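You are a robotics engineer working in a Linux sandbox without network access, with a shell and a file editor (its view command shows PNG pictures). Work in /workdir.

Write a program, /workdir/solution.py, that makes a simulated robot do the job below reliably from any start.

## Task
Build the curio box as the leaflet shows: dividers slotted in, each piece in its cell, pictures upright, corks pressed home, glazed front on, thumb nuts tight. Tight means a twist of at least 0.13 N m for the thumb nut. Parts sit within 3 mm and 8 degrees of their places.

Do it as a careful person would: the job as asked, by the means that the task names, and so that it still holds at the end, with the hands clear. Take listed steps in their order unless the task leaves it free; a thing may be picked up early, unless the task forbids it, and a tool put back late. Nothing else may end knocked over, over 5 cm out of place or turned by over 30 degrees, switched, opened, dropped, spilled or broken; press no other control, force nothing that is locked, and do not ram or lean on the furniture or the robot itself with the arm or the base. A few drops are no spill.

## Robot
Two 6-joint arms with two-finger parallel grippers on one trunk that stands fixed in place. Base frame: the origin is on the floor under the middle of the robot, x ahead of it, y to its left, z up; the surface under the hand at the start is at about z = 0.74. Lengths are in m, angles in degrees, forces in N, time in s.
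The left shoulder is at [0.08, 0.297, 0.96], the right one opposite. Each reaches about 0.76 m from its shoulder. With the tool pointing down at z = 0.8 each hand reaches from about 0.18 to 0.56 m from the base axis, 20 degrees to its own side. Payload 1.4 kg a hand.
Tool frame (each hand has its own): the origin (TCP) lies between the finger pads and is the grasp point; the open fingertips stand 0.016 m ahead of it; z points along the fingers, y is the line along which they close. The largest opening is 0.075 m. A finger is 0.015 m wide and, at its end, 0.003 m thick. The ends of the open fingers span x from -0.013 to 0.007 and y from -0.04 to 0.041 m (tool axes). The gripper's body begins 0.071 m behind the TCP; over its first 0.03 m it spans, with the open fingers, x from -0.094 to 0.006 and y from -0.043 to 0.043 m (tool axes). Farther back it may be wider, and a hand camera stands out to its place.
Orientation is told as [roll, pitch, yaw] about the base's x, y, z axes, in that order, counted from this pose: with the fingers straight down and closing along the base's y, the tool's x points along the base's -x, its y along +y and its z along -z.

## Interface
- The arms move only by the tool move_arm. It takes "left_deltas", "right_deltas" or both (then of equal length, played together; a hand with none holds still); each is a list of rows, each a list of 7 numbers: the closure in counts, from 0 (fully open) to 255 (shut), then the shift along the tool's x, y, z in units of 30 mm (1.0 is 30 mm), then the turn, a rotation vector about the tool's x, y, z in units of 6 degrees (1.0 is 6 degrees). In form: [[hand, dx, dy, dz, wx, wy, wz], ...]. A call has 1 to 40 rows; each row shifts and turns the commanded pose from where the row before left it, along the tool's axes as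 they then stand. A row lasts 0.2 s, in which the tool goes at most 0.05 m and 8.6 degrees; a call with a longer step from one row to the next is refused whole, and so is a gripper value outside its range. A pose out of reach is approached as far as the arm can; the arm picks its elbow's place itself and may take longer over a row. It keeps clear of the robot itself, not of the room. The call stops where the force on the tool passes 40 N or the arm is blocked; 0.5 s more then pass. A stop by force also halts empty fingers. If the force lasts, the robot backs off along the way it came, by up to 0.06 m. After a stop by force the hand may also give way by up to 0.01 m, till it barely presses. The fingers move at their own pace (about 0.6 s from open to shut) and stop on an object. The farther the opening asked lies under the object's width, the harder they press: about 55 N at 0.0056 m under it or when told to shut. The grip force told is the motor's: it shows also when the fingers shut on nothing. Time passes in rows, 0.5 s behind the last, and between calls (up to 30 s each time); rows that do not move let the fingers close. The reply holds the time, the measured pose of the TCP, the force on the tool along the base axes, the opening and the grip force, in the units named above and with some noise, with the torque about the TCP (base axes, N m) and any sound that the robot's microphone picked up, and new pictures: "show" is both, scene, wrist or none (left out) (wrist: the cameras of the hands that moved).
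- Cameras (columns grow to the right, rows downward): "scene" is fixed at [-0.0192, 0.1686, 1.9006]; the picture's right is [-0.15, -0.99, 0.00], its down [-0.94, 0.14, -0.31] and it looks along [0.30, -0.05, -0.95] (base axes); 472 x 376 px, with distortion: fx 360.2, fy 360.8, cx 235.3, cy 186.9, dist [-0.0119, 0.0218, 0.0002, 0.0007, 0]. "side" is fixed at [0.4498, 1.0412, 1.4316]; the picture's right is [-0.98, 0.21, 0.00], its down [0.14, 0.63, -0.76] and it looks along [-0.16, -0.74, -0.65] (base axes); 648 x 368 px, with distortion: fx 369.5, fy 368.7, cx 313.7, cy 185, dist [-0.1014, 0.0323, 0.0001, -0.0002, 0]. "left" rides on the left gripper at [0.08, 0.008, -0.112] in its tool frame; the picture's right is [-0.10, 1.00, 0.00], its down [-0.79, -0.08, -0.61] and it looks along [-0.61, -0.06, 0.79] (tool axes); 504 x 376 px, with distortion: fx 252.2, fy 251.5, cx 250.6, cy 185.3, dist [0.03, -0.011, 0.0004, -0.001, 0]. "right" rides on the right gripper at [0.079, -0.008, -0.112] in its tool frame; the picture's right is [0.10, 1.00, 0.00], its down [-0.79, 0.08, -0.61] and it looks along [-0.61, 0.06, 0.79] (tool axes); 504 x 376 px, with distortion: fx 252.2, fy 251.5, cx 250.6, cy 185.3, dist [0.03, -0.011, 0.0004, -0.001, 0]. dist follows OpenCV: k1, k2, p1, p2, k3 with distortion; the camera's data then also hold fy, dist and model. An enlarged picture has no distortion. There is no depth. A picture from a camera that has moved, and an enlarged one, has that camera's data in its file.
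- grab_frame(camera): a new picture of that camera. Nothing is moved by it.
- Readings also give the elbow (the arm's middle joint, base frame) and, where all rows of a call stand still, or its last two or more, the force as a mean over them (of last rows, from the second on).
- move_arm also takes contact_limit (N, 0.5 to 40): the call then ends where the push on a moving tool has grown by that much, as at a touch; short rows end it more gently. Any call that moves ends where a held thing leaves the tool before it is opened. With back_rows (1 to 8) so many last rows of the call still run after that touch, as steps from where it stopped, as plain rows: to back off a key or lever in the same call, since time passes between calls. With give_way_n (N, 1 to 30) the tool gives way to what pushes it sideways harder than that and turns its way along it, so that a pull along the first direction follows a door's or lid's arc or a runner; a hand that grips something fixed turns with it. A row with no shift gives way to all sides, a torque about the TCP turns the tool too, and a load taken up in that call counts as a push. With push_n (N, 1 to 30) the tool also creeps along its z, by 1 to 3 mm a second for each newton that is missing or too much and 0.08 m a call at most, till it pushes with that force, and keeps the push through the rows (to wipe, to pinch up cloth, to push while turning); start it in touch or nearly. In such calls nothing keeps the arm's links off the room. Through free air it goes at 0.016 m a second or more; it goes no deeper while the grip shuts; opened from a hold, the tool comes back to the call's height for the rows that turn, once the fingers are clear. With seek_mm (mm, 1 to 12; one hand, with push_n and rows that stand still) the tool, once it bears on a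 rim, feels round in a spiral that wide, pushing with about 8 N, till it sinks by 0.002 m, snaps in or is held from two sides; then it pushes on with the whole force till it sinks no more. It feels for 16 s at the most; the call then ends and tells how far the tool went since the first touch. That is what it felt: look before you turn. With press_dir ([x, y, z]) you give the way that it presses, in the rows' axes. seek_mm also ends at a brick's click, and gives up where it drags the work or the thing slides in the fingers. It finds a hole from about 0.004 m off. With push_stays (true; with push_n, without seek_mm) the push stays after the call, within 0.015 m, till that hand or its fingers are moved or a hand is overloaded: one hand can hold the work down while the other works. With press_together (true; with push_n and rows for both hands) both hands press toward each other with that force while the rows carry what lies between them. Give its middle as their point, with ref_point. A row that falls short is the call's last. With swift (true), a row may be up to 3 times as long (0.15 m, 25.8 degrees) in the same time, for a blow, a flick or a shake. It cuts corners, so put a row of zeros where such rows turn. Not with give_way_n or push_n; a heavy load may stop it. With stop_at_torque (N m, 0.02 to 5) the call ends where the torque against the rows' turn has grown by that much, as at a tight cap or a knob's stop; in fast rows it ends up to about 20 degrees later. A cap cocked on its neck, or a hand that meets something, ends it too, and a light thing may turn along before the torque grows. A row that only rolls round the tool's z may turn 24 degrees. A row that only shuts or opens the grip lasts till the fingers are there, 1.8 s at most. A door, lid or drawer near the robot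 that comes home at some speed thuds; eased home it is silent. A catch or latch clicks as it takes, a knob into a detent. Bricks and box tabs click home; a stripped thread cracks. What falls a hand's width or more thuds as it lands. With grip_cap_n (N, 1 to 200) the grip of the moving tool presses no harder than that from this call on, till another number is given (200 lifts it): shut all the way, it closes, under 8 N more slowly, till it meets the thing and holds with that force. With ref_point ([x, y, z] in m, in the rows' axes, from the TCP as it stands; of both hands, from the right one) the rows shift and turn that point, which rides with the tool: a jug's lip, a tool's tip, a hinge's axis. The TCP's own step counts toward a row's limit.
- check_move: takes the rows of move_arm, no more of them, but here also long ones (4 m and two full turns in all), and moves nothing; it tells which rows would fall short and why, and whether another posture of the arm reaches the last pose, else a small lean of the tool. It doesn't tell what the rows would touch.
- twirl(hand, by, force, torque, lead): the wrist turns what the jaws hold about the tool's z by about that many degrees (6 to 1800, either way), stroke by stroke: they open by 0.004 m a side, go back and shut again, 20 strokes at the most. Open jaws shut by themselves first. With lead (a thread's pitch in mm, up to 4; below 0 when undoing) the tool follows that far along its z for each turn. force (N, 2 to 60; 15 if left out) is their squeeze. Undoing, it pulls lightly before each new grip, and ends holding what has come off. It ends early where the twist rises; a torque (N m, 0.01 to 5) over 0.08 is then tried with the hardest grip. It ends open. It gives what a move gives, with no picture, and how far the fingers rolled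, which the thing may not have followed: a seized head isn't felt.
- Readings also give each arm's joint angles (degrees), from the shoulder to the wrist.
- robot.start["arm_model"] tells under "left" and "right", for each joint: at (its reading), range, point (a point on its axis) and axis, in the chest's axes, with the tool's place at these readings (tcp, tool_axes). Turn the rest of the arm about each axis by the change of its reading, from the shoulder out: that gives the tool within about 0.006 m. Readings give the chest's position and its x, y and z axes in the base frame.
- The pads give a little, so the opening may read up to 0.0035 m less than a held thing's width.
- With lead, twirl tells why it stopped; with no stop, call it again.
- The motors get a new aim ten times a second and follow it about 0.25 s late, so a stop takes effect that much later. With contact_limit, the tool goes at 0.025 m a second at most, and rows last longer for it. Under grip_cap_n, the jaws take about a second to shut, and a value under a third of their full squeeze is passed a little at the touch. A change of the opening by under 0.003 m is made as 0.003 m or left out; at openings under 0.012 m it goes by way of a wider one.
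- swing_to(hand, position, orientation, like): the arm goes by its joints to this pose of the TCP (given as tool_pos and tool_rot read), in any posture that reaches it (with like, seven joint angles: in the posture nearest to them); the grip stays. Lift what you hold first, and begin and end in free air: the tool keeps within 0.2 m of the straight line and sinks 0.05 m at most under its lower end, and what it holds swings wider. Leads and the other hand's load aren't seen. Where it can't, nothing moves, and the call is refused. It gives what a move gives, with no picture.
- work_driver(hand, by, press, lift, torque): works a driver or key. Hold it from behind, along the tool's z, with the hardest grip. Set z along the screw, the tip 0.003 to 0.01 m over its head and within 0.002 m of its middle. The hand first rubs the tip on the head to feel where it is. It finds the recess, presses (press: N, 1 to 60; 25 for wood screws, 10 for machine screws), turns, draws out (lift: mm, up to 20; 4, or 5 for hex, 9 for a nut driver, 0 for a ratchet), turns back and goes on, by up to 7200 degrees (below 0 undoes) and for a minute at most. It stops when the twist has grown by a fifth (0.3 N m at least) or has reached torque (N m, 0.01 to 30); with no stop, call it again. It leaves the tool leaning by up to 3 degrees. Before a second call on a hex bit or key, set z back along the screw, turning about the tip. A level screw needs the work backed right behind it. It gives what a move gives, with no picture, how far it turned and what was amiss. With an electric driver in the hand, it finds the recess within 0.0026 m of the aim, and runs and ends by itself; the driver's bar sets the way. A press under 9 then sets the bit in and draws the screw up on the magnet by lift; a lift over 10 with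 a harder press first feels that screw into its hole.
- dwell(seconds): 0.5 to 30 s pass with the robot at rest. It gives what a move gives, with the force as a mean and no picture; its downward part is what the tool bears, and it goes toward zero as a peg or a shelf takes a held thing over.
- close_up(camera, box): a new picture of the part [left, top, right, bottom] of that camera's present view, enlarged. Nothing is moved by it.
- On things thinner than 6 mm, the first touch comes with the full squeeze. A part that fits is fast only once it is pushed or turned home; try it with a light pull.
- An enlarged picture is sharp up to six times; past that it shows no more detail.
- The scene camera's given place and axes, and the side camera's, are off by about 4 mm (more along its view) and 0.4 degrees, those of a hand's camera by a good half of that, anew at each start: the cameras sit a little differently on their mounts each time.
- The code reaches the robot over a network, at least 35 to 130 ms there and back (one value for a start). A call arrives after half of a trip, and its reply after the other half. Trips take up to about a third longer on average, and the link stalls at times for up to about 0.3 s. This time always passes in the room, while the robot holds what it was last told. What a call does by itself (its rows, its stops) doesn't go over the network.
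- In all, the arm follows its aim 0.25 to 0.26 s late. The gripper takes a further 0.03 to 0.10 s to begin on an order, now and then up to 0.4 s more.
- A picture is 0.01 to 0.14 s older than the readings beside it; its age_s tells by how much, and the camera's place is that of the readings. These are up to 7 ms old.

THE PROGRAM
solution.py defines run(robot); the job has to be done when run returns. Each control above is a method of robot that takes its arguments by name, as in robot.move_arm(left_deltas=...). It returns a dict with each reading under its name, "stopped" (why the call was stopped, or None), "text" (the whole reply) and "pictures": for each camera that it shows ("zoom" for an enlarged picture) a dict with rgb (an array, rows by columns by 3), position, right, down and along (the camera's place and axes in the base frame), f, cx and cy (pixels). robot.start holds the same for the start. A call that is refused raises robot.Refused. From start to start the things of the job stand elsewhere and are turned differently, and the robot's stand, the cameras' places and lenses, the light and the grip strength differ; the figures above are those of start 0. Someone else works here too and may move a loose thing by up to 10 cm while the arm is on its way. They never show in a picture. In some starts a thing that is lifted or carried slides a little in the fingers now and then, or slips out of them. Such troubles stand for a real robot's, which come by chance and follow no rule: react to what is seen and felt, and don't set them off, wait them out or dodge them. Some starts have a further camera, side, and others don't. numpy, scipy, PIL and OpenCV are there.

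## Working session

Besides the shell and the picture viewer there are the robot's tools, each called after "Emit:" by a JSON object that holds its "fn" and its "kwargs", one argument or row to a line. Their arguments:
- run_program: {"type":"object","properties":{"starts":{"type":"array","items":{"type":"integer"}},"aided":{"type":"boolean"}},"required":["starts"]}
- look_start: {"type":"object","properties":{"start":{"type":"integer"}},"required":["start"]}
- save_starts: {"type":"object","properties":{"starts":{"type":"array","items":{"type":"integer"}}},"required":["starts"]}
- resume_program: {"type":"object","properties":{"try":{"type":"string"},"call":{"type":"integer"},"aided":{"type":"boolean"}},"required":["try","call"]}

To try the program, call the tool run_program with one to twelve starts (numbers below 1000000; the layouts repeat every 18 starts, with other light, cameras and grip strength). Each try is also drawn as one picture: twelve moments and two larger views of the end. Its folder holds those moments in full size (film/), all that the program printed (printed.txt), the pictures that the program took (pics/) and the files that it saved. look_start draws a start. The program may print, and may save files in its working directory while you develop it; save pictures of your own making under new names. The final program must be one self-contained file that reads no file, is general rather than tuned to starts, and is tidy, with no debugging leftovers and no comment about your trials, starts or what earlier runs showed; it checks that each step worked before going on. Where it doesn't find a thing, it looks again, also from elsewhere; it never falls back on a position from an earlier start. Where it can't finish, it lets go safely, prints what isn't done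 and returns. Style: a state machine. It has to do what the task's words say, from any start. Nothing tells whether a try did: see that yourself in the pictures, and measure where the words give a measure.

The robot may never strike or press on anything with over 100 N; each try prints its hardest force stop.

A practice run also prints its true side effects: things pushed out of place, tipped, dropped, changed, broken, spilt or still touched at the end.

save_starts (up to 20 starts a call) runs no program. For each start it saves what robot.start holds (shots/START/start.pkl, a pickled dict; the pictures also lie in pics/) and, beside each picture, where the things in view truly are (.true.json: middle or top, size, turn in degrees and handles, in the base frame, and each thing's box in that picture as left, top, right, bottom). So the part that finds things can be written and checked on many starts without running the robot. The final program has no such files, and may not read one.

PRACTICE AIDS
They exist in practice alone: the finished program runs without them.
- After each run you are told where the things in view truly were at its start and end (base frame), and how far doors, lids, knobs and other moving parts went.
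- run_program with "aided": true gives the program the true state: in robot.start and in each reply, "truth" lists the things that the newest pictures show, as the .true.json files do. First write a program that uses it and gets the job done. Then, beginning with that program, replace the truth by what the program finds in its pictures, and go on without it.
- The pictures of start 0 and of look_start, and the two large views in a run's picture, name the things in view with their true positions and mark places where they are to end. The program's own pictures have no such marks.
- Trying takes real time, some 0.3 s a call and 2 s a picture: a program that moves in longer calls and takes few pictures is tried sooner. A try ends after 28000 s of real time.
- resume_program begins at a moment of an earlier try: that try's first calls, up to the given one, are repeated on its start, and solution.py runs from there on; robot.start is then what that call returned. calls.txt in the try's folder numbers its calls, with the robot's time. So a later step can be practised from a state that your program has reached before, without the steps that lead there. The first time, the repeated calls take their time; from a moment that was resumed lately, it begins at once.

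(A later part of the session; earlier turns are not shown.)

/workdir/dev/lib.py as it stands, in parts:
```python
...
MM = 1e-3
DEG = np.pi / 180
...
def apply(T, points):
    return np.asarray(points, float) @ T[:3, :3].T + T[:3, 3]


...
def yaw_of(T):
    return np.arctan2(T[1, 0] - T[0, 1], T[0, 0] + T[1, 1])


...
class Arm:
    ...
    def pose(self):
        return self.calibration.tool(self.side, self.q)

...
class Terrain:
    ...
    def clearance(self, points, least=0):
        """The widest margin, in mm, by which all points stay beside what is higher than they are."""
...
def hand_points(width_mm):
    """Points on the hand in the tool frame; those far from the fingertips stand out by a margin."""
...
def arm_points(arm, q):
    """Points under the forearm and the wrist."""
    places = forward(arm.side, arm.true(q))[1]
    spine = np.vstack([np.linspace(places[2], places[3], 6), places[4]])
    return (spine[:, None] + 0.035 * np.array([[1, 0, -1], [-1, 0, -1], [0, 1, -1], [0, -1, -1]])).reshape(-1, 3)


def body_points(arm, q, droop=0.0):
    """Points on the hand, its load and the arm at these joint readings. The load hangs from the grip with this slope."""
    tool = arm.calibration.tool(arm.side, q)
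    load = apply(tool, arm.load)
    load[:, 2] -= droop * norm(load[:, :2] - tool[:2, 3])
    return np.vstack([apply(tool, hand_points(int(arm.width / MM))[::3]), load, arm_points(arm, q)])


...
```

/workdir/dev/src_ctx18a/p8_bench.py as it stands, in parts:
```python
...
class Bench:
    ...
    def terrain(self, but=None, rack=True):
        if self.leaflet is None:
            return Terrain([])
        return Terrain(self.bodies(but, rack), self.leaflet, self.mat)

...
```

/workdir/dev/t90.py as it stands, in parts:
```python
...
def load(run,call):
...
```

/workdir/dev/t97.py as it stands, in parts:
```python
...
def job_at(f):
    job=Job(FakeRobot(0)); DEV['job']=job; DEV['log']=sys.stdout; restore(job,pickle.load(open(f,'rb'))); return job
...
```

```bash
cd /workdir; cat src/p5_space.py src/p6_parts.py
```

```text
# ---------------------------------------------------------------------------------------------
# Free space

class Terrain:
    """A height map of what stands on the table, widened by several margins. Well beyond the mat, all counts as taken."""
    MARGINS = (1, 2, 4, 7, 12)
    ORIGIN, SHAPE = np.array([0.0, -0.8]), (1000, 1700)

    def __init__(self, bodies, leaflet=on_table(0.8, 0), mat=np.array([[0.9, -0.8], [0.9, 0.9]])):
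        heights = np.zeros(self.SHAPE, np.uint8)
        footprints = [apply(pose, solid.corners()) for pose, solids in bodies for solid in solids]
        footprints += [apply(leaflet, block_hull((x, 200), (-215, 215), (0, (x + 4) * 1.73)).corners())
                       for x in range(0, 150, 4)]
        for corners in sorted(footprints, key=lambda corners: corners[:, 2].max()):
            outline = cv2.convexHull(np.round((corners[:, :2] - self.ORIGIN)[:, ::-1] / MM * 8).astype(np.int32))
            cv2.fillConvexPoly(heights, outline, min((corners[:, 2].max() - TABLE_Z) / MM, 255), shift=3)
        heights[:165, 360:1240] = 123
        for shoulder in SHOULDER.values():
            cv2.circle(heights, np.round((shoulder[:2] - self.ORIGIN)[::-1] / MM).astype(int).tolist(), 64, 254, -1)
        right, left = (mat[:, 1].min() - 0.12 - self.ORIGIN[1]) / MM, (mat[:, 1].max() + 0.12 - self.ORIGIN[1]) / MM
        heights[240:, :max(int(right), 0)] = heights[240:, int(left):] = 210
        heights[int(max(mat[:, 0].max(), leaflet[0, 3] + 0.19) / MM) + 10:] = 255
        self.maps = [cv2.dilate(heights, cv2.getStructuringElement(cv2.MORPH_ELLIPSE, (2 * m + 1, 2 * m + 1)))
                     for m in self.MARGINS]

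    def clearance(self, points, least=0):
        """The widest margin, in mm, by which all points stay beside what is higher than they are."""
        i, j = np.clip(np.round((points[:, :2] - self.ORIGIN) / MM), 0, np.subtract(self.SHAPE, 1)).astype(int).T
        height = np.minimum((points[:, 2] - TABLE_Z) / MM, 255)
        for margin, heights in list(zip(self.MARGINS, self.maps))[::-1]:
            if margin >= least and (height > heights[i, j]).all():
                return margin
        return 0

    def shows(self, eye, point):
        """Whether the line of sight passes over everything."""
        return self.clearance(np.linspace(point, eye, 40)) > 0


@functools.lru_cache(maxsize=None)
def hand_points(width_mm):
    """Points on the hand in the tool frame; those far from the fingertips stand out by a margin."""
    fingers = np.vstack([hull.edges()[0] for hull in finger_models(width_mm)])
    fingers[:, 0] *= np.where((fingers[:, 0] < 0) & (fingers[:, 2] < 0), 1.18, 1)
    points = [fingers[fingers[:, 2] > -30 * MM], fingers[::6]]
    points += [part for hull in (PALM, WRIST, CAMERA) for part in (hull.edges()[0], hull.corners())]
    return np.vstack(points)


def arm_points(arm, q):
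    """Points under the forearm and the wrist."""
    places = forward(arm.side, arm.true(q))[1]
    spine = np.vstack([np.linspace(places[2], places[3], 6), places[4]])
    return (spine[:, None] + 0.035 * np.array([[1, 0, -1], [-1, 0, -1], [0, 1, -1], [0, -1, -1]])).reshape(-1, 3)


def body_points(arm, q, droop=0.0):
    """Points on the hand, its load and the arm at these joint readings. The load hangs from the grip with this slope."""
    tool = arm.calibration.tool(arm.side, q)
    load = apply(tool, arm.load)
    load[:, 2] -= droop * norm(load[:, :2] - tool[:2, 3])
    return np.vstack([apply(tool, hand_points(int(arm.width / MM))[::3]), load, arm_points(arm, q)])


def arm_body(arm):
    """The whole arm as a body that hides things."""
    places = forward(arm.side, arm.true(arm.q))[1]
    cube = block_hull(*[(-45, 45)] * 3).corners()
    links = [Hull(np.vstack([a + cube, b + cube]) / MM) for a, b in zip(places[1:], places[2:])]
    return np.eye(4), links + [Posed(arm.pose, solid) for solid in arm.hand()[1] + [WRIST, CAMERA]]


def plan_swing(arm, goal, terrain, other, droop=0.5):
    """Joint waypoints from where the arm is to `goal`, drawn back as far as it takes to pass freely.
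    Where there is room, they allow for a load that tips in the fingers."""
    others = cKDTree(body_points(other, other.q))

    def apart(points):
        return others.query(points[::4], distance_upper_bound=0.1)[0].min()

    def free(a, b):
        count = int(np.abs(b - a).max() / (3 * DEG)) + 2
        for k in range(1, count):
            q = a + (b - a) * k / count
            away = min(np.abs(q - arm.q).max(), np.abs(q - goal).max())
            room, world = 15 * MM * min(1.0, away / (12 * DEG)), body_points(arm, q, droop * min(1.0, away / (20 * DEG)))
            if apart(world) < berth:
                return False
            if not terrain.clearance(world - UP * room, least=7 if room > 14 * MM else 1):
                return False
        return True

    def retreats(q):
        """Places to draw back to from these joint readings: straight up, or by the shoulder."""
        up = [arm.angles(raised(arm.calibration.tool(arm.side, q), height)) for height in (0.04, 0.08, 0.13)]
        back = [np.clip(q + angle * DEG * np.array([0, -1, 0.45, 0.4, 0, 0]), JOINT_LOW + 0.17, JOINT_HIGH - 0.17)
                for angle in (12, 24, 40, 60, 80)]
        return [q] + [via for via in up + back if arm.slack(via) > 2 * DEG and free(q, via)]

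    berth = min(0.07, *(0.85 * apart(body_points(arm, q)) for q in (arm.q, goal)))
    if free(arm.q, goal):
        return [goal]
    routes = [[arm.q, a, b, goal] for a, b in itertools.product(retreats(arm.q), retreats(goal))]
    for _, a, b, _ in sorted(routes, key=lambda route: np.abs(np.diff(route, axis=0)).max(1).sum()):
        if free(a, b):
            return [via for via in (a, b) if via is not arm.q and via is not goal] + [goal]
    return plan_swing(arm, goal, terrain, other, droop - 0.25) if droop and len(arm.load) else None


def looking_at(arm, point, axes, distance, row=-0.25):
    """The tool pose with these axes that shows the point over the fingertips."""
    mount = arm.calibration.mounts[arm.side]
    return frame(axes, point - axes @ apply(mount, np.array([0, row, 1]) * distance))


def bearing(side, point):
    return np.arctan2(point[1] - SHOULDER[side][1], point[0] - SHOULDER[side][0])


def viewpoints(arms, points, terrain):
    """Arms and tool poses whose camera shows these points, the best first."""
    middle, options = points.mean(0), []
    for arm, yaw, lean, distance in itertools.product(arms, (0, -25, 25, -50, 50), (25, 10, 40, 55), (0.2, 0.27, 0.36)):
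        pose = looking_at(arm, middle, pointing(bearing(arm.side, middle) + yaw * DEG, lean * DEG), distance)
        q = arm.angles(pose)
        if arm.slack(q) > 4 * DEG and terrain.clearance(body_points(arm, q) - UP * 0.025, 12):
            eye = (pose @ arm.calibration.mounts[arm.side])[:3, 3]
            seen = np.mean([terrain.shows(eye, point) for point in points])
            options.append((seen - distance + 0.5 * unit(eye - middle)[2] - 0.1 * abs(q[0]), arm, pose))
    return [option[1:] for option in sorted(options, key=lambda option: -option[0])]


# ---------------------------------------------------------------------------------------------
# The parts, and ways to grip and move them

HOVER, RELEASE = 45 * MM, 7 * MM
ROUND = np.arange(24) * 15 * DEG
LEANS = np.array([20, 10, 30, 0, 40, -10, 48, -20]) * DEG
FINGERTIP = np.array([5, 0, 16]) * MM
PALM_EDGES, PLATE_CORNER = PALM.edges()[0], np.array([0.168, np.inf, TABLE_Z + 0.123])
NUT_OPENING, NUT_CAUGHT, NUT_SEATED, CORK_HOME = 32 * MM, 53.1, 48.4, 23.5


class Part:
    """One piece of the kit. `goal` is its pose in the case, `entry` the height at which it meets its seat,
    `tips` how far over its foot the fingertips stay, and `turns` the turns that leave it the same."""

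    def __init__(self, name, solids, goal, entry, tips, widths, turns, bulk=None):
        self.name, self.kind, self.solids, self.bulk = name, name.split()[-1], solids, bulk or solids
        self.goal, self.entry, self.tips = at(*np.array(goal[:3]) * MM, *goal[3:]), entry * MM, tips * MM
        self.widths, self.turns = np.array(widths) * MM, turns
        self.small = self.kind not in ("divider", "front")
        self.points = np.vstack([solid.corners() for solid in self.bulk])
        self.outline = self.points[::4] if self.small else np.vstack([solid.edges(np.ones(3))[0] for solid in solids])[::4]
        self.middle = (self.points.min(0) + self.points.max(0)) / 2
        self.top = self.points[self.points[:, 2] > self.points[:, 2].max() - MM] + 3 * MM * UP
        self.pose, self.placed, self.done, self.tries, self.failed = None, False, False, 0, []

    def dislike(self, arm, grip):
        """What speaks against holding it like this, after the routes that have failed."""
        return sum(0.7 + 1.5 * (abs(route.grip[2, 2] - grip[2, 2]) < 0.01) for route in self.failed if route.arm is arm)

    def width(self, grip):
        return grip[:2, 1] ** 2 @ self.widths / norm(grip[:2, 1]) ** 2

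    def opening(self, grip):
        """How wide the jaws come down on it."""
        return self.width(grip) + 14 * MM * (1 + abs(grip[2, 1]))

    def around(self, pose, factor):
        return apply(pose, (self.points - self.middle) * factor + self.middle)

    def pinched(self, held, across):
        """Its pose in the tool's frame, squared up and centred by the jaws, which close along `across` in its frame."""
        if self.kind != "front":
            held = frame(rot(np.cross(held[:3, :3] @ across, [0, 1, 0]))) @ held
        return shifted(held, [0, -apply(held, self.middle)[1], 0])

    def grips(self, banks=(0, -4, 4)):
        """Ways to hold it: how little each is liked, the tool's pose in the part's frame as it closes, and the
        pose that it has afterwards. These differ where a banked hand takes a divider that then tips into line."""
        yaws = np.arange(4) * np.pi / 2 if self.kind == "block" else [0.0]
        shifts = np.array([0, -0.25, 0.25, -0.5, 0.5, -0.72, 0.72]) * self.points[:, 0].max()
        for yaw, lean, shift, bank in itertools.product(yaws, LEANS, *((shifts, banks) if self.kind == "divider" else ([0], [0]))):
            cost = ((lean - 15 * DEG) / (25 * DEG)) ** 2 + (shift / 0.04) ** 2 + 0.3 * (len(yaws) > 1 and np.cos(yaw) > 0.5)
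            grip, pivot = grip_at(yaw, lean, self.tips, shift), at(z=self.tips + 5 * MM)
            yield cost + abs(bank) / 2, pivot @ frame(rot_x(bank * DEG)) @ inv(pivot) @ grip, grip


def grip_at(yaw, lean, tips, shift=0.0):
    """The tool over a point on the x axis, with the lowest corner of its fingertips at the height `tips`."""
    axes = pointing(yaw, lean)
    height = tips + 5 * MM * np.cos(lean) + 6 * MM * abs(np.sin(lean))
    return frame(axes, np.array([shift, 0, height]) - axes[:, 2] * 11 * MM)


def kit():
    """The parts in the leaflet's order."""
    both = np.array([0, np.pi])
    parts = [Part("long divider", LONG_DIVIDER, (0, 0, FLOOR), RIM, 22, (3, 3), both)]
    parts += [Part("short divider", SHORT_DIVIDER, (x, 0, FLOOR, np.pi / 2), RIM, 22, (3, 3), both) for x in (-64, 0, 64)]
    parts += [Part(f"{name} jar", jar_model(colour), (*CELLS[f"{name} jar"], FLOOR), SEAT_TOP, 9, (28, 28), ROUND, GLASS)
              for name, colour in PIGMENT.items()]
    parts += [Part("cork", CORK, (*CELLS[f"{name} jar"], CORK_HOME + 1.7), FLOOR + 23, 8, (23, 23), ROUND)
              for name in PIGMENT]
    parts += [Part(f"{name} reel", reel_model(colour), (*CELLS[f"{name} reel"], FLOOR), PEG_TOP, 10, (25, 25), ROUND)
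              for name, colour in THREAD.items()]
    parts += [Part(f"{name} block", [slab(30, 40, 0, 26, colour, dim(colour, 0.65), step=2 * MM)],
                   (*CELLS[f"{name} block"], FLOOR), SEAT_TOP, 10, (30, 40), [0.0]) for name, colour in PAINT.items()]
    parts += [Part("glazed front", FRONT, (0, 0, RIM), STUD_TOP, 11, (20, 20), both)]
    parts += [Part("thumb nut", NUT, (x, y, NUT_CAUGHT), STUD_TOP + 1, 4.5, (20, 20), ROUND) for x, y in STUDS]
    return parts


def strain(arm, pose, opening, terrain, rise=HOVER):
    """How awkward it is to come down to this tool pose with this opening; infinite where it can't be done."""
    q = inverse(arm.side, pose)
    if (q < JOINT_LOW).any() or (q > JOINT_HIGH).any():
        return np.inf
    off_plate = (apply(pose, PALM_EDGES) - PLATE_CORNER).max(1).min()
    if off_plate < 8 * MM:
        return np.inf
    q = arm.angles(pose)
    room = arm.slack(q)
    room = min(room, arm.slack(arm.angles(raised(pose, rise)))) if room > 3 * DEG else room
    if room < 3 * DEG:
        return np.inf
    clearance = terrain.clearance(np.vstack([apply(pose, hand_points(int(opening / MM))), arm_points(arm, q)]))
    return 15 * DEG / room + 5 / clearance + (0.012 / off_plate) ** 2 + 0.3 * q[5] ** 2 + q[0] ** 4 if clearance else np.inf


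def easiest(arm, poses, opening, terrain):
    return min(((strain(arm, pose, opening, terrain), pose) for pose in poses), key=lambda option: option[0])


def stroke(arm, nut, grip, terrain):
    """The cost of screwing down a nut with this grip, the tool's pose as a stroke begins, and the stroke's angle."""
    ahead = bearing(arm.side, nut[:3, 3]) + np.arctan2(grip[0, 1], grip[1, 1])
    poses = [at(*nut[:3, 3], ahead + a * DEG) @ grip for a in range(100, -101, -10)]
    good = "".join("x" if strain(arm, pose, NUT_OPENING, terrain, 0.03) < 5.5 else " " for pose in poses)
    longest = max(good.split(" "), key=len)
    if len(longest) < 5:
        return np.inf, poses[0], 0.0
    return 60 / (len(longest) - 1) - 3, poses[good.index(longest)], (len(longest) - 1) * 10 * DEG


class Route(NamedTuple):
    """One handling of a part: the tool's pose in the part's frame as it takes hold and afterwards, and the part's
    pose at the end. The `deed` is to "insert" it, to "stage" it on its way there, to "drag" it nearer, or to "shift"
    the rack by it."""
    cost: float
    deed: str
    arm: Arm
    touch: np.ndarray
    grip: np.ndarray
    end: np.ndarray = None


def cheapest(routes):
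    return min((route for route in routes if route.cost < np.inf), key=lambda route: route.cost, default=None)


def nearest_arm(arms, pose):
    return min(arms, key=lambda arm: norm(pose[:2, 3] - SHOULDER[arm.side][:2]))


class Router:
    """Finds the easiest way to get a part from where it is to its goal."""
    EASY, DETOUR = 9.0, 4.0

    def __init__(self, arms, part, goal, terrain):
        self.part, self.terrain = part, terrain
        self.ways = [(arm, cost + part.dislike(arm, grip), touch, grip) for arm in arms for cost, touch, grip in part.grips()]
        ends = {}
        for arm, _, _, grip in self.ways:
            if (arm, grip.tobytes()) not in ends:
                ends[arm, grip.tobytes()] = (stroke(arm, goal, grip, terrain)[:2] if part.kind == "nut"
                                             else self.reach(arm, goal, grip, part.width(grip) + RELEASE))
        self.ends = [ends[arm, grip.tobytes()] for arm, _, _, grip in self.ways]

    def reach(self, arm, pose, grip, opening=None):
        poses = [pose @ at(yaw=turn) @ grip for turn in self.part.turns]
        return easiest(arm, poses, opening or self.part.opening(grip), self.terrain)

    def picks(self, pose):
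        """For each way of holding, the route that lifts the part from this pose and leads nowhere yet."""
        routes = []
        for arm, cost, touch, grip in self.ways:
            effort, tool = self.reach(arm, pose, touch)
            if effort < np.inf and self.part.small:
                eye = (raised(tool, HOVER) @ arm.calibration.mounts[arm.side])[:3, 3]
                effort += 5 * (not self.terrain.shows(eye, apply(pose, self.part.middle)))
            turn = inv(pose) @ tool @ inv(touch)
            routes.append(Route(cost + effort, "insert", arm, turn @ touch, turn @ grip))
        return routes

    def best(self, pose, stages):
        """The best route from this pose, by way of one of the `stages` if need be; None if there is none."""
        picks = self.picks(pose)
        best = min((pick._replace(cost=pick.cost + cost, end=tool @ inv(pick.grip)) for pick, (cost, tool) in zip(picks, self.ends)),
                   key=lambda route: route.cost)
        firsts = sorted((pick for pick in picks if pick.cost < np.inf), key=lambda pick: pick.cost)[:4 if self.part.small else None]
        lasts = sorted(((way[1] + end[0], way[0], way[3]) for way, end in zip(self.ways, self.ends)
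                        if end[0] < np.inf and np.allclose(way[2], way[3])), key=lambda last: last[0])[:4]
        for stage in stages if best.cost > self.EASY and firsts and lasts else ():
            rest = self.DETOUR + 3 * gap_xy(stage, pose) + min(
                cost + self.reach(arm, stage, grip)[0] for cost, arm, grip in lasts)
            for first in firsts:
                if first.cost + rest < best.cost:
                    cost, tool = self.reach(first.arm, stage, first.grip)
                    if first.cost + cost + rest < best.cost:
                        best = first._replace(cost=first.cost + cost + rest, deed="stage", end=tool @ inv(first.grip))
        return cheapest([best])


def plan_drag(arms, part, pose, router):
    """The best way to draw a part nearer, with the shut fingertips hooked over its top edge; None if there is none."""
    arm = nearest_arm(arms, pose)
    ahead, rim = bearing(arm.side, pose[:3, 3]), apply(frame(pose[:3, :3]), part.points)
    rim = rim[rim[:, 2] > rim[:, 2].max() - 0.5 * MM]
    sides = ConvexHull(rim[:, :2]).equations
    footprint = apply(pose, np.vstack([solid.edges(np.ones(3))[0] for solid in part.bulk]) * [1, 1, 0] + 2 * MM * UP)
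    options = []
    for aside, length in itertools.product(np.outer((20, 40, 55, 65, 73, 80), (1, -1)).ravel().tolist() + [0], (0.02, 0.035, 0.05, 0.07)):
        outward, way = toward(ahead + aside * DEG), -toward(ahead + np.clip(aside, -60, 60) * DEG)
        if not all(router.terrain.clearance(footprint + way * gone, 4) for gone in np.arange(0.01, length + 0.005, 0.005)):
            continue
        end = shifted(pose, way * length)
        later = min(12 + 100 * (norm(end[:2, 3] - SHOULDER[arm.side][:2]) - 0.6), *(pick.cost for pick in router.picks(end)))
        side = max(sides, key=lambda side: side[:2] @ outward[:2] / -side[2])
        edge = pose[:3, 3] + outward * -side[2] / (side[:2] @ outward[:2]) + UP * rim[0, 2]
        for lean, roll, overhang in itertools.product((45, 52, 58, 63, 65, 68), (-60, 60, -90, 90), (6, 4)):
            axes = pointing(ahead, lean * DEG) @ rot_z(roll * DEG)
            corner = 1 if abs(roll) < 80 else np.clip(-3 * side[:2] @ axes[:2, 0], -1, 1)
            tool = frame(axes, edge - axes @ [6.5 * corner, -2.5 * np.sign(roll), 16 - overhang] * MM)
            effort = max(strain(arm, shifted(tool, way * gone), 0, router.terrain, 0.03) for gone in (0, length / 2, length))
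            cost = later + effort + 2 * (6 - overhang) + (aside / 40) ** 2 + 20 * length + part.dislike(arm, tool)
            options.append(Route(cost, "drag", arm, inv(pose) @ tool, inv(pose) @ tool, end))
    return cheapest(options)


def astray(pose, home, share=1.0):
    return gap_xy(pose, home) > 0.043 * share or gap_yaw(pose, home) > 26.5 * DEG * share


def plan_shift(arms, bench, handle, wanted):
    """The least move of the rack after which the dividers, or at least a `wanted` one, can be lifted straight out;
    None if there is none. The last divider has to leave the rack near its home."""
    arm, stock, terrain = nearest_arm(arms, bench.rack), bench.stock(), bench.terrain(rack=False)
    outline = RACK[0].edges(None)[0] * [1, 1, 0] + 2 * MM * UP
    spare = at(*toward(bearing(arm.side, bench.rack[:3, 3])) * 4 * MM)
    holds, beside = {}, {part: Terrain([(bench.rack, RACK)] + [(other.pose, other.bulk) for other in stock if other is not part])
                         for part in stock}
    for part in stock:
        routers = [Router([arm], part, bench.case @ twin.goal, terrain) for twin in bench.parts if twin.name == part.name and not twin.done]
        ways = [way for way, *ends in zip(routers[0].ways, *(router.ends for router in routers)) if min(end[0] for end in ends) < np.inf]
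        tools = (part.pose @ at(yaw=turn) @ way[2] for way in ways for turn in part.turns)
        holds[part] = [inv(bench.rack) @ tool for tool in tools if beside[part].clearance(apply(tool, hand_points(18)), 2)]

    @functools.lru_cache(maxsize=None)
    def frees(move, part):
        return all(any(strain(arm, spare @ racks[move] @ at(yaw=turn * DEG) @ hold, 18 * MM, terrain) < np.inf for hold in holds[part])
                   for turn in (-2.5, 2.5))

    def distance(rack):
        return (sum(share * (gap_xy(rack, pose) + 0.09 * gap_yaw(rack, pose)) for share, pose in ((1, bench.rack), (0.5, bench.home)))
                + 0.08 * astray(rack, bench.home, 0.91))

    racks = sorted((shifted(bench.home, [x * MM, y * MM, 0]) @ at(yaw=turn * DEG)
                    for x in range(-91, 8, 7) for y in range(-60, 61, 15) for turn in range(-48, 49, 4)), key=distance)
    racks = [rack for rack in racks if len(stock) > 1 or not astray(rack, bench.home, 0.91)]
    for (need, parts), (move, rack) in itertools.product(((all, stock), (any, wanted)), enumerate(racks)):
        path = [blend(bench.rack, rack, share) for share in np.linspace(1, 0, 7)]
        if all(terrain.clearance(apply(pose, outline), 4) for pose in path[:-2]) and need(frees(move, part) for part in parts):
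            seats, options = [pose @ inv(bench.rack) @ handle.pose for pose in path[::3]], []
            for (cost, touch, grip), turn in itertools.product(handle.grips(range(-28, 29, 7)), handle.turns):
                touch, grip = at(yaw=turn) @ touch, at(yaw=turn) @ grip
                for seat in seats:
                    cost += strain(arm, seat @ touch, handle.opening(touch), terrain) / 3 if cost < np.inf else 0
                if cost < np.inf and beside[handle].clearance(apply(handle.pose @ touch, hand_points(int(handle.opening(touch) / MM))), 2):
                    options.append(Route(cost, "shift", arm, touch, grip, seats[0]))
            if options:
                return cheapest(options)
    return None
```

```bash
cd /workdir; cat dev/t97.py dev/t99.py; grep -v -e kept -e "head pan" runs/060_start2029/log.txt | tail -70 | cut -c1-220 | head -50
```

```text
from tools import *
def job_at(f):
    job=Job(FakeRobot(0)); DEV['job']=job; DEV['log']=sys.stdout; restore(job,pickle.load(open(f,'rb'))); return job
def cals(n=24):
    return [pickle.load(open(sorted(glob.glob(r+'/ck/*_choose.pkl'))[0],'rb'))['cal'] for r in sorted(glob.glob('/workdir/runs/05[01]_start*'))][:n]
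if __name__=='__main__':
    job=job_at('/workdir/runs/051_start58/ck/1030_approach.pkl'); b=job.bench; part=job.part; arm=job.arms[1]; T=b.terrain(part); E=Terrain([])
    print(part.pose[:2,3]/MM, b.rack[:2,3]/MM, yaw_of(b.rack)/DEG, b.leaflet[:2,3]/MM)
    ahead=bearing('right',part.pose[:3,3])
    def reach(lean,roll,terrain,z=.026):
        axes=pointing(ahead,lean*DEG)@rot_z(roll*DEG)
        for r in np.arange(.79,.68,-.001):
            tip=np.r_[(SHOULDER['right']+toward(ahead)*r)[:2],TABLE_Z+z]; tool=frame(axes,tip-axes@[0,0,.016])
            q=inverse('right',tool)
            if (q>JOINT_LOW).all() and (terrain is None or (arm.slack(arm.angles(tool))>3*DEG and (terrain==1 or strain(arm,tool,0,terrain,.03)<np.inf))): return round(r/MM)
    for lean in (58,63,68,72,75): print(lean,[(roll,reach(lean,roll,None),reach(lean,roll,1),reach(lean,roll,T)) for roll in (-90,90,60,-60)])
    for c in cals(): job.calibration.__dict__.update(c); print([reach(l,90,1) for l in (63,68,72)],end=' ')
from t90 import *
def load_at(run,call,state):
    robot=Replay(run,first_pic(run,call)-1); job=Job(robot); DEV['job']=job; DEV['log']=sys.stdout; CONFIG['max']=-1
    restore(job,pickle.load(open(f'/workdir/runs/{run}/ck/{call:04d}_{state}.pkl','rb')))
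    arm=job.route.arm; data=robot.grab_frame(arm.side)['pictures'][arm.side]
    def pic():
        p=Picture(data); p.pose=arm.camera; return p
    arm.picture=pic; return job,arm
if __name__=='__main__':
  for f in sorted(glob.glob('/workdir/runs/05[01]*/log.txt')):
    run=f.split('/')[3]
    for c in re.findall(r'== check glazed front call (\d+)',open(f).read()):
        job,arm=load_at(run,int(c),'check'); print(run,end=''); 
        if job.bench.in_place(arm,job.part) is None: print(' none',job.bench.score)
  locate fish block ((fish block 0.98 [-1.2 0.0]) (thumb nut 0.78 [-7.6 13.0]))
  hover 0.65 97 [0.5 0.8 0.0 | -0.0 0.0 1.0]
  close 1.00 111 [0.1 -0.5 0.0 | -0.0 0.0 0.9]
== grip fish block call 1016 t 1228 cpu 118 mem 265
  at grip [0.9 -0.0 -0.5 | -0.2 0.1 -0.1] [0.6 0.1 -0.4]
  shut 29.30 32.60 [0.5 -0.1 0.7 | -0.1 -0.2 -0.3] [-1.3 -0.1 0.3]
  held 1.00 79 [-0.1 0.2 0.1 | 0.3 -0.1 0.1] ideal [-0.7 0.2 -0.6 | 0.3 0.1 0.1]
  held 1.00 79 [-0.1 0.0 0.0 | 0.1 0.0 0.1] ideal [-0.7 0.3 -0.6 | 0.3 0.1 0.2]
== insert fish block call 1026 t 1236 cpu 119 mem 265
  over [-0.1 1.2 0.3 | -0.1 -0.0 -0.0] (0.81 638)
  in hand 0.96 [0.2 -0.0 -0.2 | 0.0 0.0 0.0]
  look [-1.6 1.1 66.4 | -0.2 -0.1 -0.2] (0.81 638) [0.2 0.3 0.0]
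  look [-2.4 0.4 22.5 | -0.3 0.1 0.2] (0.86 558) [-0.2 0.2 0.4]
  look [-0.4 -0.5 9.3 | -0.2 -0.0 -0.4] (0.86 512) [-0.4 -0.1 1.9]
  look [0.4 -0.4 0.2 | -0.1 -0.1 -0.4] (0.85 472) [-0.7 -0.9 0.5]
  look [0.2 -0.6 0.0 | -0.3 0.1 -0.4] (0.83 470) [-1.8 1.3 4.5]
== check fish block call 1042 t 1252 cpu 120 mem 265
  offset 0.97 76 [0.2 -0.3 0.1 | 0.0 -0.1 -0.2] (0.84 625)
  true ([32.6 -32.4 19.0] tilt 0 yaw 0.00 (0.75 0.77) case [-0.7 1.3 0.0 | 0.0 0.0 -0.2])
== choose fish block call 1044 t 1252 cpu 120 mem 265
  route [246.0 483.7] (3.48 insert left 10.00 1.91 0.00 [357.3 94.6])
== approach glazed front call 1045 t 1252 cpu 121 mem 265
  hover 0.82 199 [-2.5 -1.9 1.6 | -0.0 0.0 0.6]
== grip glazed front call 1048 t 1257 cpu 121 mem 265
  at grip [0.9 -0.1 0.0 | -0.0 0.1 -0.1] [-0.6 -1.3 0.7]
  shut 19.00 55.00 [0.7 -0.1 0.2 | -0.1 0.1 -0.3] [1.3 0.9 1.0]
== insert glazed front call 1053 t 1263 cpu 121 mem 265
TROUBLE glazed front the left arm has no free way
== recover glazed front call 1053 t 1263 cpu 121 mem 265
TROUBLE glazed front the left arm has no free way
== recover glazed front call 1054 t 1264 cpu 121 mem 265
TROUBLE glazed front the left arm has no free way
== recover glazed front call 1054 t 1264 cpu 122 mem 265
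TROUBLE glazed front the left arm has no free way
== recover glazed front call 1054 t 1264 cpu 122 mem 265
TROUBLE glazed front the left arm has no free way
== recover glazed front call 1054 t 1264 cpu 122 mem 265
TROUBLE glazed front the left arm has no free way
== recover glazed front call 1054 t 1264 cpu 123 mem 265
TROUBLE glazed front the left arm has no free way
== recover glazed front call 1054 t 1264 cpu 123 mem 265
TROUBLE glazed front the left arm has no free way
== recover glazed front call 1054 t 1264 cpu 123 mem 265
TROUBLE glazed front the left arm has no free way
== recover glazed front call 1054 t 1264 cpu 124 mem 265
TROUBLE glazed front the left arm has no free way
== recover glazed front call 1054 t 1264 cpu 124 mem 265
TROUBLE glazed front the left arm has no free way
== recover glazed front call 1054 t 1264 cpu 124 mem 265
TROUBLE glazed front the left arm has no free way
```

```bash
cd /workdir; ls runs/060_start2029/ck | tail -5; cat > dev/t120.py <<'E'
from t97 import *
job=job_at('/workdir/runs/060_start2029/ck/1053_insert.pkl'); b=job.bench; arm=job.route.arm; T=b.terrain()
print(arm.pose[:3,3]/MM, arm.q/DEG, yaw_of(arm.pose@job.held)/DEG, (arm.pose@job.held)[:3,3]/MM)
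w=body_points(arm,arm.q); load=apply(arm.pose,arm.load)
print('clear all',T.clearance(w),'load',T.clearance(load),'hand',T.clearance(apply(arm.pose,hand_points(int(arm.width/MM)))),'arm',T.clearance(arm_points(arm,arm.q)))
print(load.min(0)/MM,load.max(0)/MM)
print(b.mat/MM)
E
cd dev; python3 t120.py; cat ../src/p8_bench.py
```

```text
1048_grip.pkl
1053_insert.pkl
1053_recover.pkl
1054_finish.pkl
1054_recover.pkl
[240.9 479.7 821.9] [ 47.8  10.2 131.1  32.7  -3.7 -39.9] -92.5523239135802 [240.7 482.  794.3]
clear all 0 load 0 hand 12 arm 12
[156.4 336.6 792.5] [325.4 627.8 821.5]
[[ 624.   642.   752. ]
 [ 252.   642.   752. ]
 [ 156.   588.   752. ]
 [ 156.  -498.   752. ]
 [ 247.5 -498.   752. ]
 [ 564.  -496.5  752. ]
 [ 628.5 -495.   752. ]
 [ 630.  -493.5  752. ]
 [ 630.  -349.5  752. ]
 [ 625.5  498.   752. ]]


# ---------------------------------------------------------------------------------------------
# What is known of the bench

class Bench:
    """The poses of the case, the rack, the leaflet and the parts, and the ways to measure them.

    `fixes` holds a correction for each fixed camera, the one that looks down most steeply first; `camera` is the one that
    serves as the scene camera. `checked` lists the places that a hand's camera has looked at, each with the name of what
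    it found there, or with None.
    """

    def __init__(self, robot):
        self.robot, self.parts, pictures = robot, kit(), robot.start["pictures"]
        self.fixes = {name: np.eye(4) for name in sorted(pictures, key=lambda name: pictures[name]["along"][2]) if name not in SIDES}
        self.camera = self.case = self.rack = self.home = self.leaflet = self.mat = self.spaces = self.unseen = None
        self.checked = []

    def missing(self):
        return [part for part in self.parts if part.pose is None]

    def others(self, but=None):
        return [part for part in self.parts if part is not but and part.pose is not None]

    def stock(self):
        """The dividers in the rack."""
        return [part for part in self.others() if part.kind == "divider"
                and (np.abs((inv(self.rack) @ part.pose)[:2, 3]) < [0.15, 0.048]).all()]

    def bodies(self, but=None, rack=True):
        parts = [part for part in self.others(but) if rack or part not in self.stock()]
        return [(self.case, CASE)] + [(self.rack, RACK)] * rack + [(part.pose, part.bulk) for part in parts]

    def covers(self):
        """All that stands on the mat, with the panes of the glazed front."""
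        return self.bodies() + [(part.pose, FRONT_PANE) for part in self.others() if part.kind == "front"]

    def terrain(self, but=None, rack=True):
        if self.leaflet is None:
            return Terrain([])
        return Terrain(self.bodies(but, rack), self.leaflet, self.mat)

    def marks(self):
        """The case with the large parts that are built in."""
        return CASE + [Posed(part.goal, solid) for part in self.parts if part.placed and not part.small
                       for solid in part.solids]

    def in_case(self, pose):
        return (np.abs((inv(self.case) @ pose)[:2, 3]) < [0.135, 0.072]).all()

    def rack_marks(self):
        """The rack with the dividers that are in it."""
        return RACK + [Posed(inv(self.rack) @ part.pose, solid) for part in self.stock() for solid in part.solids]

    def move_case(self, pose):
        for part in self.others() if self.case is not None else ():
            if self.in_case(part.pose):
                part.pose = pose @ inv(self.case) @ part.pose
        self.case = pose

    def move_rack(self, pose):
        if self.rack is None:
            self.rack = self.home = pose
            for part, (_, (x, y)) in zip(self.parts, RACK_SLOTS):
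                part.pose = pose @ at(x * MM, y * MM, 5 * MM)
        for part in self.stock():
            part.pose = pose @ inv(self.rack) @ part.pose
        self.rack = pose

    def move_all(self, change):
        """Corrects all that the scene camera has told."""
        self.fixes[self.camera], self.case, self.rack, self.home, self.leaflet = (
            change @ pose for pose in (self.fixes[self.camera], self.case, self.rack, self.home, self.leaflet))
        self.mat, self.spaces, self.unseen = (apply(change, points) for points in (self.mat, self.spaces, self.unseen))
        for part in self.others():
            part.pose = change @ part.pose

    def scene(self):
        picture = Picture(self.robot.grab_frame(camera=self.camera)["pictures"][self.camera])
        picture.pose = self.fixes[self.camera] @ picture.told
        return picture

    def find_case(self, whole, hiding):
        """Finds the case in the scene picture. The first time, its size also tells the camera's true height."""
        view = Overview([whole], BENCH, hiding)
        view.keep_to(view.outline())
        contents = [Posed(part.goal, solid) for part in self.parts if part.placed and part.small for solid in part.solids]
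        likeness, pose = view.find_large(self.marks() + contents, self.case)
        zoom = close_up(self.robot, self.camera, whole, apply(pose, block_hull((-160, 160), (-95, 95), (0, 60)).corners()))
        fit = Fit([zoom], pose, self.marks(), [TABLE, (pose, contents)],
                  [0.005, 0.005, 0.01 if self.case is None else 1e-4, 1e-3, 1e-3, 0.03], reach=12)
        note("find_case", likeness, fit.score, inv(pose) @ fit.pose, inv(pose if self.case is None else self.case) @ fit.pose)  #D
        if likeness < 0.5 or fit.score < 0.35:
            raise Trouble("the case isn't found")
        if self.case is None:
            self.fixes[self.camera] = levelled(fit.pose) @ inv(fit.pose)
            whole.pose = self.fixes[self.camera] @ whole.told
        self.move_case(levelled(fit.pose))

    def find_leaflet(self, view, hiding):
        """Finds the leaflet, which faces the robot from behind the case."""
        fits = []
        for y in (-0.15, 0, 0.15):
            pose = on_table(self.case[0, 3] + 0.15, self.case[1, 3] + y)
            for reach, step in ((0.08, 4), (0.02, 2)):
                pose = view.match(pose, LEAFLET, reach, step)[1]
            fits += [Fit(view.pictures[:1], pose @ at(y=aside), LEAFLET, [TABLE, (self.case, CASE), *hiding],
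                         [0.01, 0.01, 0.001, 0.001, 0.001, 0.05], reach=8, blind=True) for aside in (0, -0.02, 0.02)]
        self.leaflet = levelled(max(fits, key=lambda fit: fit.score + 2 * view.match(levelled(fit.pose), LEAFLET, 3 * MM, 2)[0]).pose)
        note("leaflet", (self.leaflet - self.case)[:2, 3] / MM)  #D

    def survey(self, arms):
        """Reads the scene with the first of the fixed cameras that shows the mat, the case and the rack."""
        for name in self.fixes:
            self.camera = name
            try:
                return self.read_scene(arms)
            except Trouble as trouble:
                print(f"{name} camera: {trouble}")
        self.camera = next(iter(self.fixes))
        raise Trouble("no fixed camera shows the bench")

    def read_scene(self, arms):
        """Finds everything that the scene camera shows."""
        whole, hiding = self.scene(), [PLATE] + [arm_body(arm) for arm in arms]
        self.find_case(whole, hiding)
        view = Overview(scan(self.robot, self.camera, whole, BENCH), BENCH, hiding)
        self.mat = view.outline()
        inland = cv2.erode(view.keep_to(self.mat), np.ones((21, 21)), borderValue=0) > 0
        self.spaces = view.points[::20, ::20][inland[::20, ::20]]
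        view.hide([(self.case, self.marks())])
        likeness, rack = view.find_large(FULL_RACK if self.rack is None else self.rack_marks(), self.rack)
        if likeness < 0.5:
            raise Trouble("the rack isn't found")
        self.move_rack(rack)
        view.hide([(rack, FULL_RACK)], 3)
        front = next(part for part in self.parts if part.kind == "front")
        if not front.placed and (front.pose is None or not self.in_case(front.pose)):
            likeness, pose = view.find_large(FRONT)
            front.pose = None if likeness < 0.5 else self.case @ front.goal if self.in_case(pose) else pose
            view.hide([(pose, FRONT_PANE)] * (likeness > 0.5), 3)
        if self.leaflet is None:
            self.find_leaflet(view, hiding)
        view.hide([(self.leaflet, EASEL)], 3)
        self.unseen = view.points[::10, ::10][(inland & ~(view.seen & view.bare))[::10, ::10]]
        self.assign(view, [part for part in self.parts if part.small and not part.placed])

    def assign(self, view, parts):
        """Shares out the spots in a view among these parts. One that gets none stays where it was, unless that place is bare or taken."""
        def known(spot):
            pose = max(spot.values(), key=lambda match: match[0])[1]
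            return next((name for place, name in self.checked[::-1] if gap_xy(place, pose) < 0.012), "")

        spots = [spot for spot in view.find_small({part.name: part.solids for part in parts}) if known(spot) is not None]
        scores = np.full((len(parts), len(spots) + len(parts)), 0.58)
        for row, part in zip(scores, parts):
            row[:len(spots)] = [spot[part.name][0] + 0.3 * (known(spot) == part.name)
                                + 0.06 * (part.pose is not None and gap_xy(part.pose, spot[part.name][1]) < 0.02) for spot in spots]
        columns = linear_sum_assignment(scores, maximize=True)[1]
        poses = {part: spots[column][part.name][1] for part, column in zip(parts, columns) if column < len(spots)}
        for part in parts:
            if part in poses:
                part.pose = poses[part]
            elif part.pose is not None and (view.share(view.seen & view.bare, apply(part.pose, part.middle)) > 0.5
                                            or any(gap_xy(part.pose, pose) < 0.02 for pose in poses.values())):
                part.pose = None
        note("assign", len(spots), [p.name for p in parts if p.pose is None], np.sort(scores.max(1))[:3])  #D

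    def disturbed(self):
        """Whether the scene picture shows bare mat where something should be. Small parts that are gone count as missing."""
        view = Overview([self.scene()], BENCH)
        gone = [part for part in self.others() if part.small and not part.placed
                and view.share(view.bare, apply(part.pose, part.middle)) > 0.65]
        for part in gone:
            note("gone", part.name, part.pose[:2, 3] / MM)  #D
            part.pose = None
        points = [apply(self.case, [x, y, 0.02]) for x in (-0.12, 0.12) for y in (-0.055, 0.055)]
        points += [apply(self.rack, [x, y, 0.012]) for x in (-0.135, 0.135) for y in (-0.03, 0.03)]
        points += [apply(part.pose, [x, y, 0.006]) for part in self.others() if part.kind == "front"
                   for x in (-0.133, 0.133) for y in (-0.07, 0.07)]
        shares = [view.share(view.bare, point) for point in points]
        if max(shares) > 0.4: note("disturbed", max(shares), points[int(np.argmax(shares))] / MM)  #D
        return bool(gone) or max(shares) > 0.65

    def sight(self, arm, hiding=(), fix=None):
        """A picture of the hand's camera and the tool's pose, both set right by the case that it shows, or else by `fix`."""
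        picture = arm.picture()
        scenery = [TABLE, arm.hand(), *hiding] + [(part.pose, part.bulk) for part in self.parts if part.placed and part.small]
        best = None
        for reach in (9, 26):
            fit = Fit([picture], self.case, self.marks(), scenery, np.array([0.004] * 3 + [0.01] * 3) * reach / 9,
                      axes=arm.pose, reach=reach, rounds=(4, 3, 2, 2))
            best = fit if best is None or fit.score > best.score + 0.05 else best
            if best.score > 0.55:
                break
        self.score = best.score, best.count  #D
        if best.score < 0.45: keep("sight", picture, best, scenery)  #D
        if best.score > (0.3 if fix is None else 0.4):
            fix = self.case @ inv(best.pose)
        elif fix is None:
            raise Trouble("the hand's camera doesn't show the case where it was")
        picture.pose = fix @ picture.pose
        return picture, fix @ arm.pose

    def follow_case(self, arm, tool, share=1.0):
        """Moves the case toward where the arm's readings put it, given the tool's pose from a sight."""
        self.move_case(blend(self.case, levelled(arm.pose @ inv(tool) @ self.case), share))

    def close_fit(self, arm, picture, tool, part, pose, sigma, axes=None, scenery=(), depths=(-4, -2, 2, 4)):
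        """Fits a small part to a close-up. `sigma` holds in the tool's axes unless others are given."""
        zoom = close_up(self.robot, arm.side, picture, part.around(pose, 1.3))
        middle, scenery = apply(pose, part.middle), [arm.hand(tool, 1.0), *scenery]
        variants = [shifted(pose, unit(middle - zoom.pose[:3, 3]) * depth * MM) for depth in depths]
        fit = Fit([zoom], pose, part.bulk, scenery, sigma, axes=frame(tool[:3, :3] if axes is None else axes, middle),
                  reach=24, blind=True, rounds=(5, 4, 3, 2), variants=variants)
        keep("close", zoom, fit, scenery, fit.score < 0.5)  #D
        return fit

    def find_rack(self, picture, hiding):
        """Measures the rack in a picture of a hand's camera. Tells whether it shows it standing on the mat."""
        around = [self.rack @ at(x * MM, y * MM, 0, turn * DEG)
                  for x in (-14, 0, 14) for y in range(-18, 19, 6) for turn in range(-6, 7, 3)]
        fits = []
        for reach, variants in ((14, ()), (8, around)):
            if not fits or fits[0].score < 0.55:
                fits.append(Fit([picture], self.rack, self.rack_marks(), [TABLE, *hiding], [0.01, 0.01, 1e-4, 1e-3, 1e-3, 0.05],
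                                reach=reach, variants=variants))
        fit = max(fits, key=lambda fit: fit.score)
        note("  rack", [fit.score for fit in fits], fit.count, inv(self.rack) @ fit.pose, "home", inv(self.home) @ fit.pose)  #D
        keep("rack", picture, fit, [TABLE, *hiding], fit.score < 0.6)  #D
        if fit.score > 0.35:
            self.move_rack(levelled(fit.pose))
        return fit.score > 0.35

    def guesses(self, arm, picture, part):
        """What may stand at a small part's place on the mat: the likeliest parts, one of a kind, with their poses."""
        here, best = levelled(part.pose), {}
        view = Overview([picture], here[:2, 3] + np.array([[-0.09], [0.09]]), [arm.hand(), (self.rack, RACK), (self.case, CASE)])
        for rival in {rival.name: rival for rival in self.parts + [part] if rival.small and not rival.placed}.values():
            if rival.kind == "block":
                drawn, pose = read_block(picture, here, rival.name, 17, range(-42, 43, 6))
                likeness = (drawn + view.match(pose, rival.solids, 3 * MM)[0]) / 2
            else:
                likeness, pose = view.match(here, rival.solids, 0.016)
            likeness += 0.03 * (rival is part) + 0.07 * (rival.kind == part.kind)
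            if likeness > best.get(rival.kind, [0.55])[0]:
                best[rival.kind] = likeness, rival, pose
        note("  locate", part.name, [(g[1].name, g[0], (inv(here) @ g[2])[:2, 3] / MM) for g in best.values()])  #D
        ranked = sorted(best.values(), key=lambda guess: -guess[0])
        return [(rival, pose) for likeness, rival, pose in ranked if likeness > ranked[0][0] - 0.12 or rival.kind == part.kind]

    def hover_fit(self, arm, picture, part, pose):
        scenery = [TABLE, arm.hand()] + (self.bodies(part) if not part.small or self.in_case(pose) else [(self.case, CASE)])
        sigma = [0.002 if part.kind == "divider" else 0.006, 0.006, 0.001, 0.002, 0.002, 1e-4 if part.turns is ROUND else 0.05]
        fit = Fit([picture], pose, part.solids, scenery, sigma, reach=16 if part.kind == "front" else 6)
        note("  hover", fit.score, fit.count, inv(pose) @ fit.pose)  #D
        keep("hover", picture, fit, scenery, fit.score < 0.4)  #D
        return fit

    def verify(self, arm, picture, part, guesses):
        """The best fit of a small part to a close-up, from these guesses at its pose."""
        rough = sorted((self.hover_fit(arm, picture, part, pose) for pose in guesses), key=lambda fit: -fit.score)
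        tried, fits = [], []
        for pose in [fit.pose for fit in rough] + guesses[:1]:
            if all(fit.score < 0.7 and gap_xy(pose, other) > 1.5 * MM for fit, other in zip(fits, tried)):
                tried.append(pose)
                fits.append(self.close_fit(arm, picture, arm.pose, part, pose, [0.003] * 3 + [0.002, 0.002, 1e-4 if part.turns is ROUND else 0.03],
                                           np.eye(3), self.bodies(part) if self.in_case(pose) else ()))
                note("  close", fits[-1].score, fits[-1].count, inv(pose) @ fits[-1].pose)  #D
        return max(fits, key=lambda fit: fit.score)

    def locate(self, arm, part):
        """Measures a part with the hand's camera. Returns the part that it turns out to be, or None where it shows none."""
        picture = arm.picture()
        if not part.small:
            if part in self.stock() and not self.find_rack(picture, [arm.hand()]):
                return None
            fit = self.hover_fit(arm, picture, part, part.pose)
            if fit.score < 0.4:
                return None
            part.pose = fit.pose
            return part
        inside = self.in_case(part.pose)
        for found, guess in [(part, part.pose)] if inside else self.guesses(arm, picture, part):
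            fit = self.verify(arm, picture, found, [guess] + [levelled(part.pose)] * (not inside and found.kind != "block"))
            if fit.score > (0.45 if found.kind == "block" else 0.55):
                if found.kind == "reel":
                    name = read_reel(fit.views[0].picture, fit.pose)
                    found = next((reel for reel in self.parts if reel.name == name and not reel.placed), found)
                self.checked.append((fit.pose, found.name))
                part.pose, found.pose = found.pose, fit.pose
                return found
        return None

    def in_place(self, arm, part, goal):
        """Where the hand's camera shows a part that should be at this pose in the case; None where it doesn't show it there."""
        try:
            picture, tool = self.sight(arm, [(goal, part.bulk)])
        except Trouble:
            return None
        if part.small:
            fit = self.close_fit(arm, picture, tool, part, goal, [0.002] * 3 + [0.02, 0.02, 0.02 if part.kind == "block" else 1e-4],
                                 np.eye(3), self.bodies(part), ())
        else:
            scenery = [TABLE, arm.hand(tool)] + self.bodies(part)
            fit = Fit([picture], goal, part.solids, scenery, [0.001, 0.001, 0.003, 0.01, 0.02, 0.005], reach=5)
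            keep("check", picture, fit, scenery, fit.score < 0.5)  #D
        note("  offset", fit.score, fit.count, inv(goal) @ fit.pose, self.score)  #D
        return fit.pose if fit.score > 0.3 else None

    def hiding_places(self):
        """Groups of points on the free mat, the largest first: those that the scene camera hasn't shown bare, then all."""
        terrain = Terrain(self.covers(), self.leaflet, self.mat)
        for points in (self.unseen, self.spaces):
            points = points[[terrain.clearance(point[None] - 8 * MM * UP, 7) > 0 for point in points]]
            while len(points):
                near = norm(points[:, None] - points) < 0.09
                near = near[near.sum(1).argmax()]
                yield points[near]
                points = points[~near]

    def seats(self, part):
        """The free places, in the rack and in the case, that are made for a part of this name."""
        poses = [self.rack @ at(x * MM, y * MM, 5 * MM) for twin, (_, (x, y)) in zip(self.parts, RACK_SLOTS) if twin.name == part.name]
        poses += [self.case @ twin.goal for twin in self.parts if twin.name == part.name]
        return [pose for pose in poses if all(gap_xy(pose, other.pose) > 0.01 for other in self.others() if other.name == part.name)]

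    def stages(self, part):
        """Places to put a part down on its way: other slots for a divider, free spots on the mat for a small part."""
        if part.kind == "divider":
            return [pose for pose in self.seats(part) if self.in_case(pose) and gap_xy(pose, self.case @ part.goal) > 0.01]
        terrain, spots = self.terrain(), []
        disc = np.array([[r * np.cos(a), r * np.sin(a), 0.002] for r in (0.008, 0.02, 0.032) for a in ROUND])
        for x, y, _ in sorted(self.spaces, key=lambda space: norm(space[:2] - [0.33, 0])) if part.small else ():
            if len(spots) < 20 and terrain.clearance(apply(on_table(x, y), disc), 7):
                spots.append(on_table(x, y))
        return [spot @ at(yaw=yaw) for spot in spots for yaw in (ROUND[::2] if part.kind == "block" else [0])]
```

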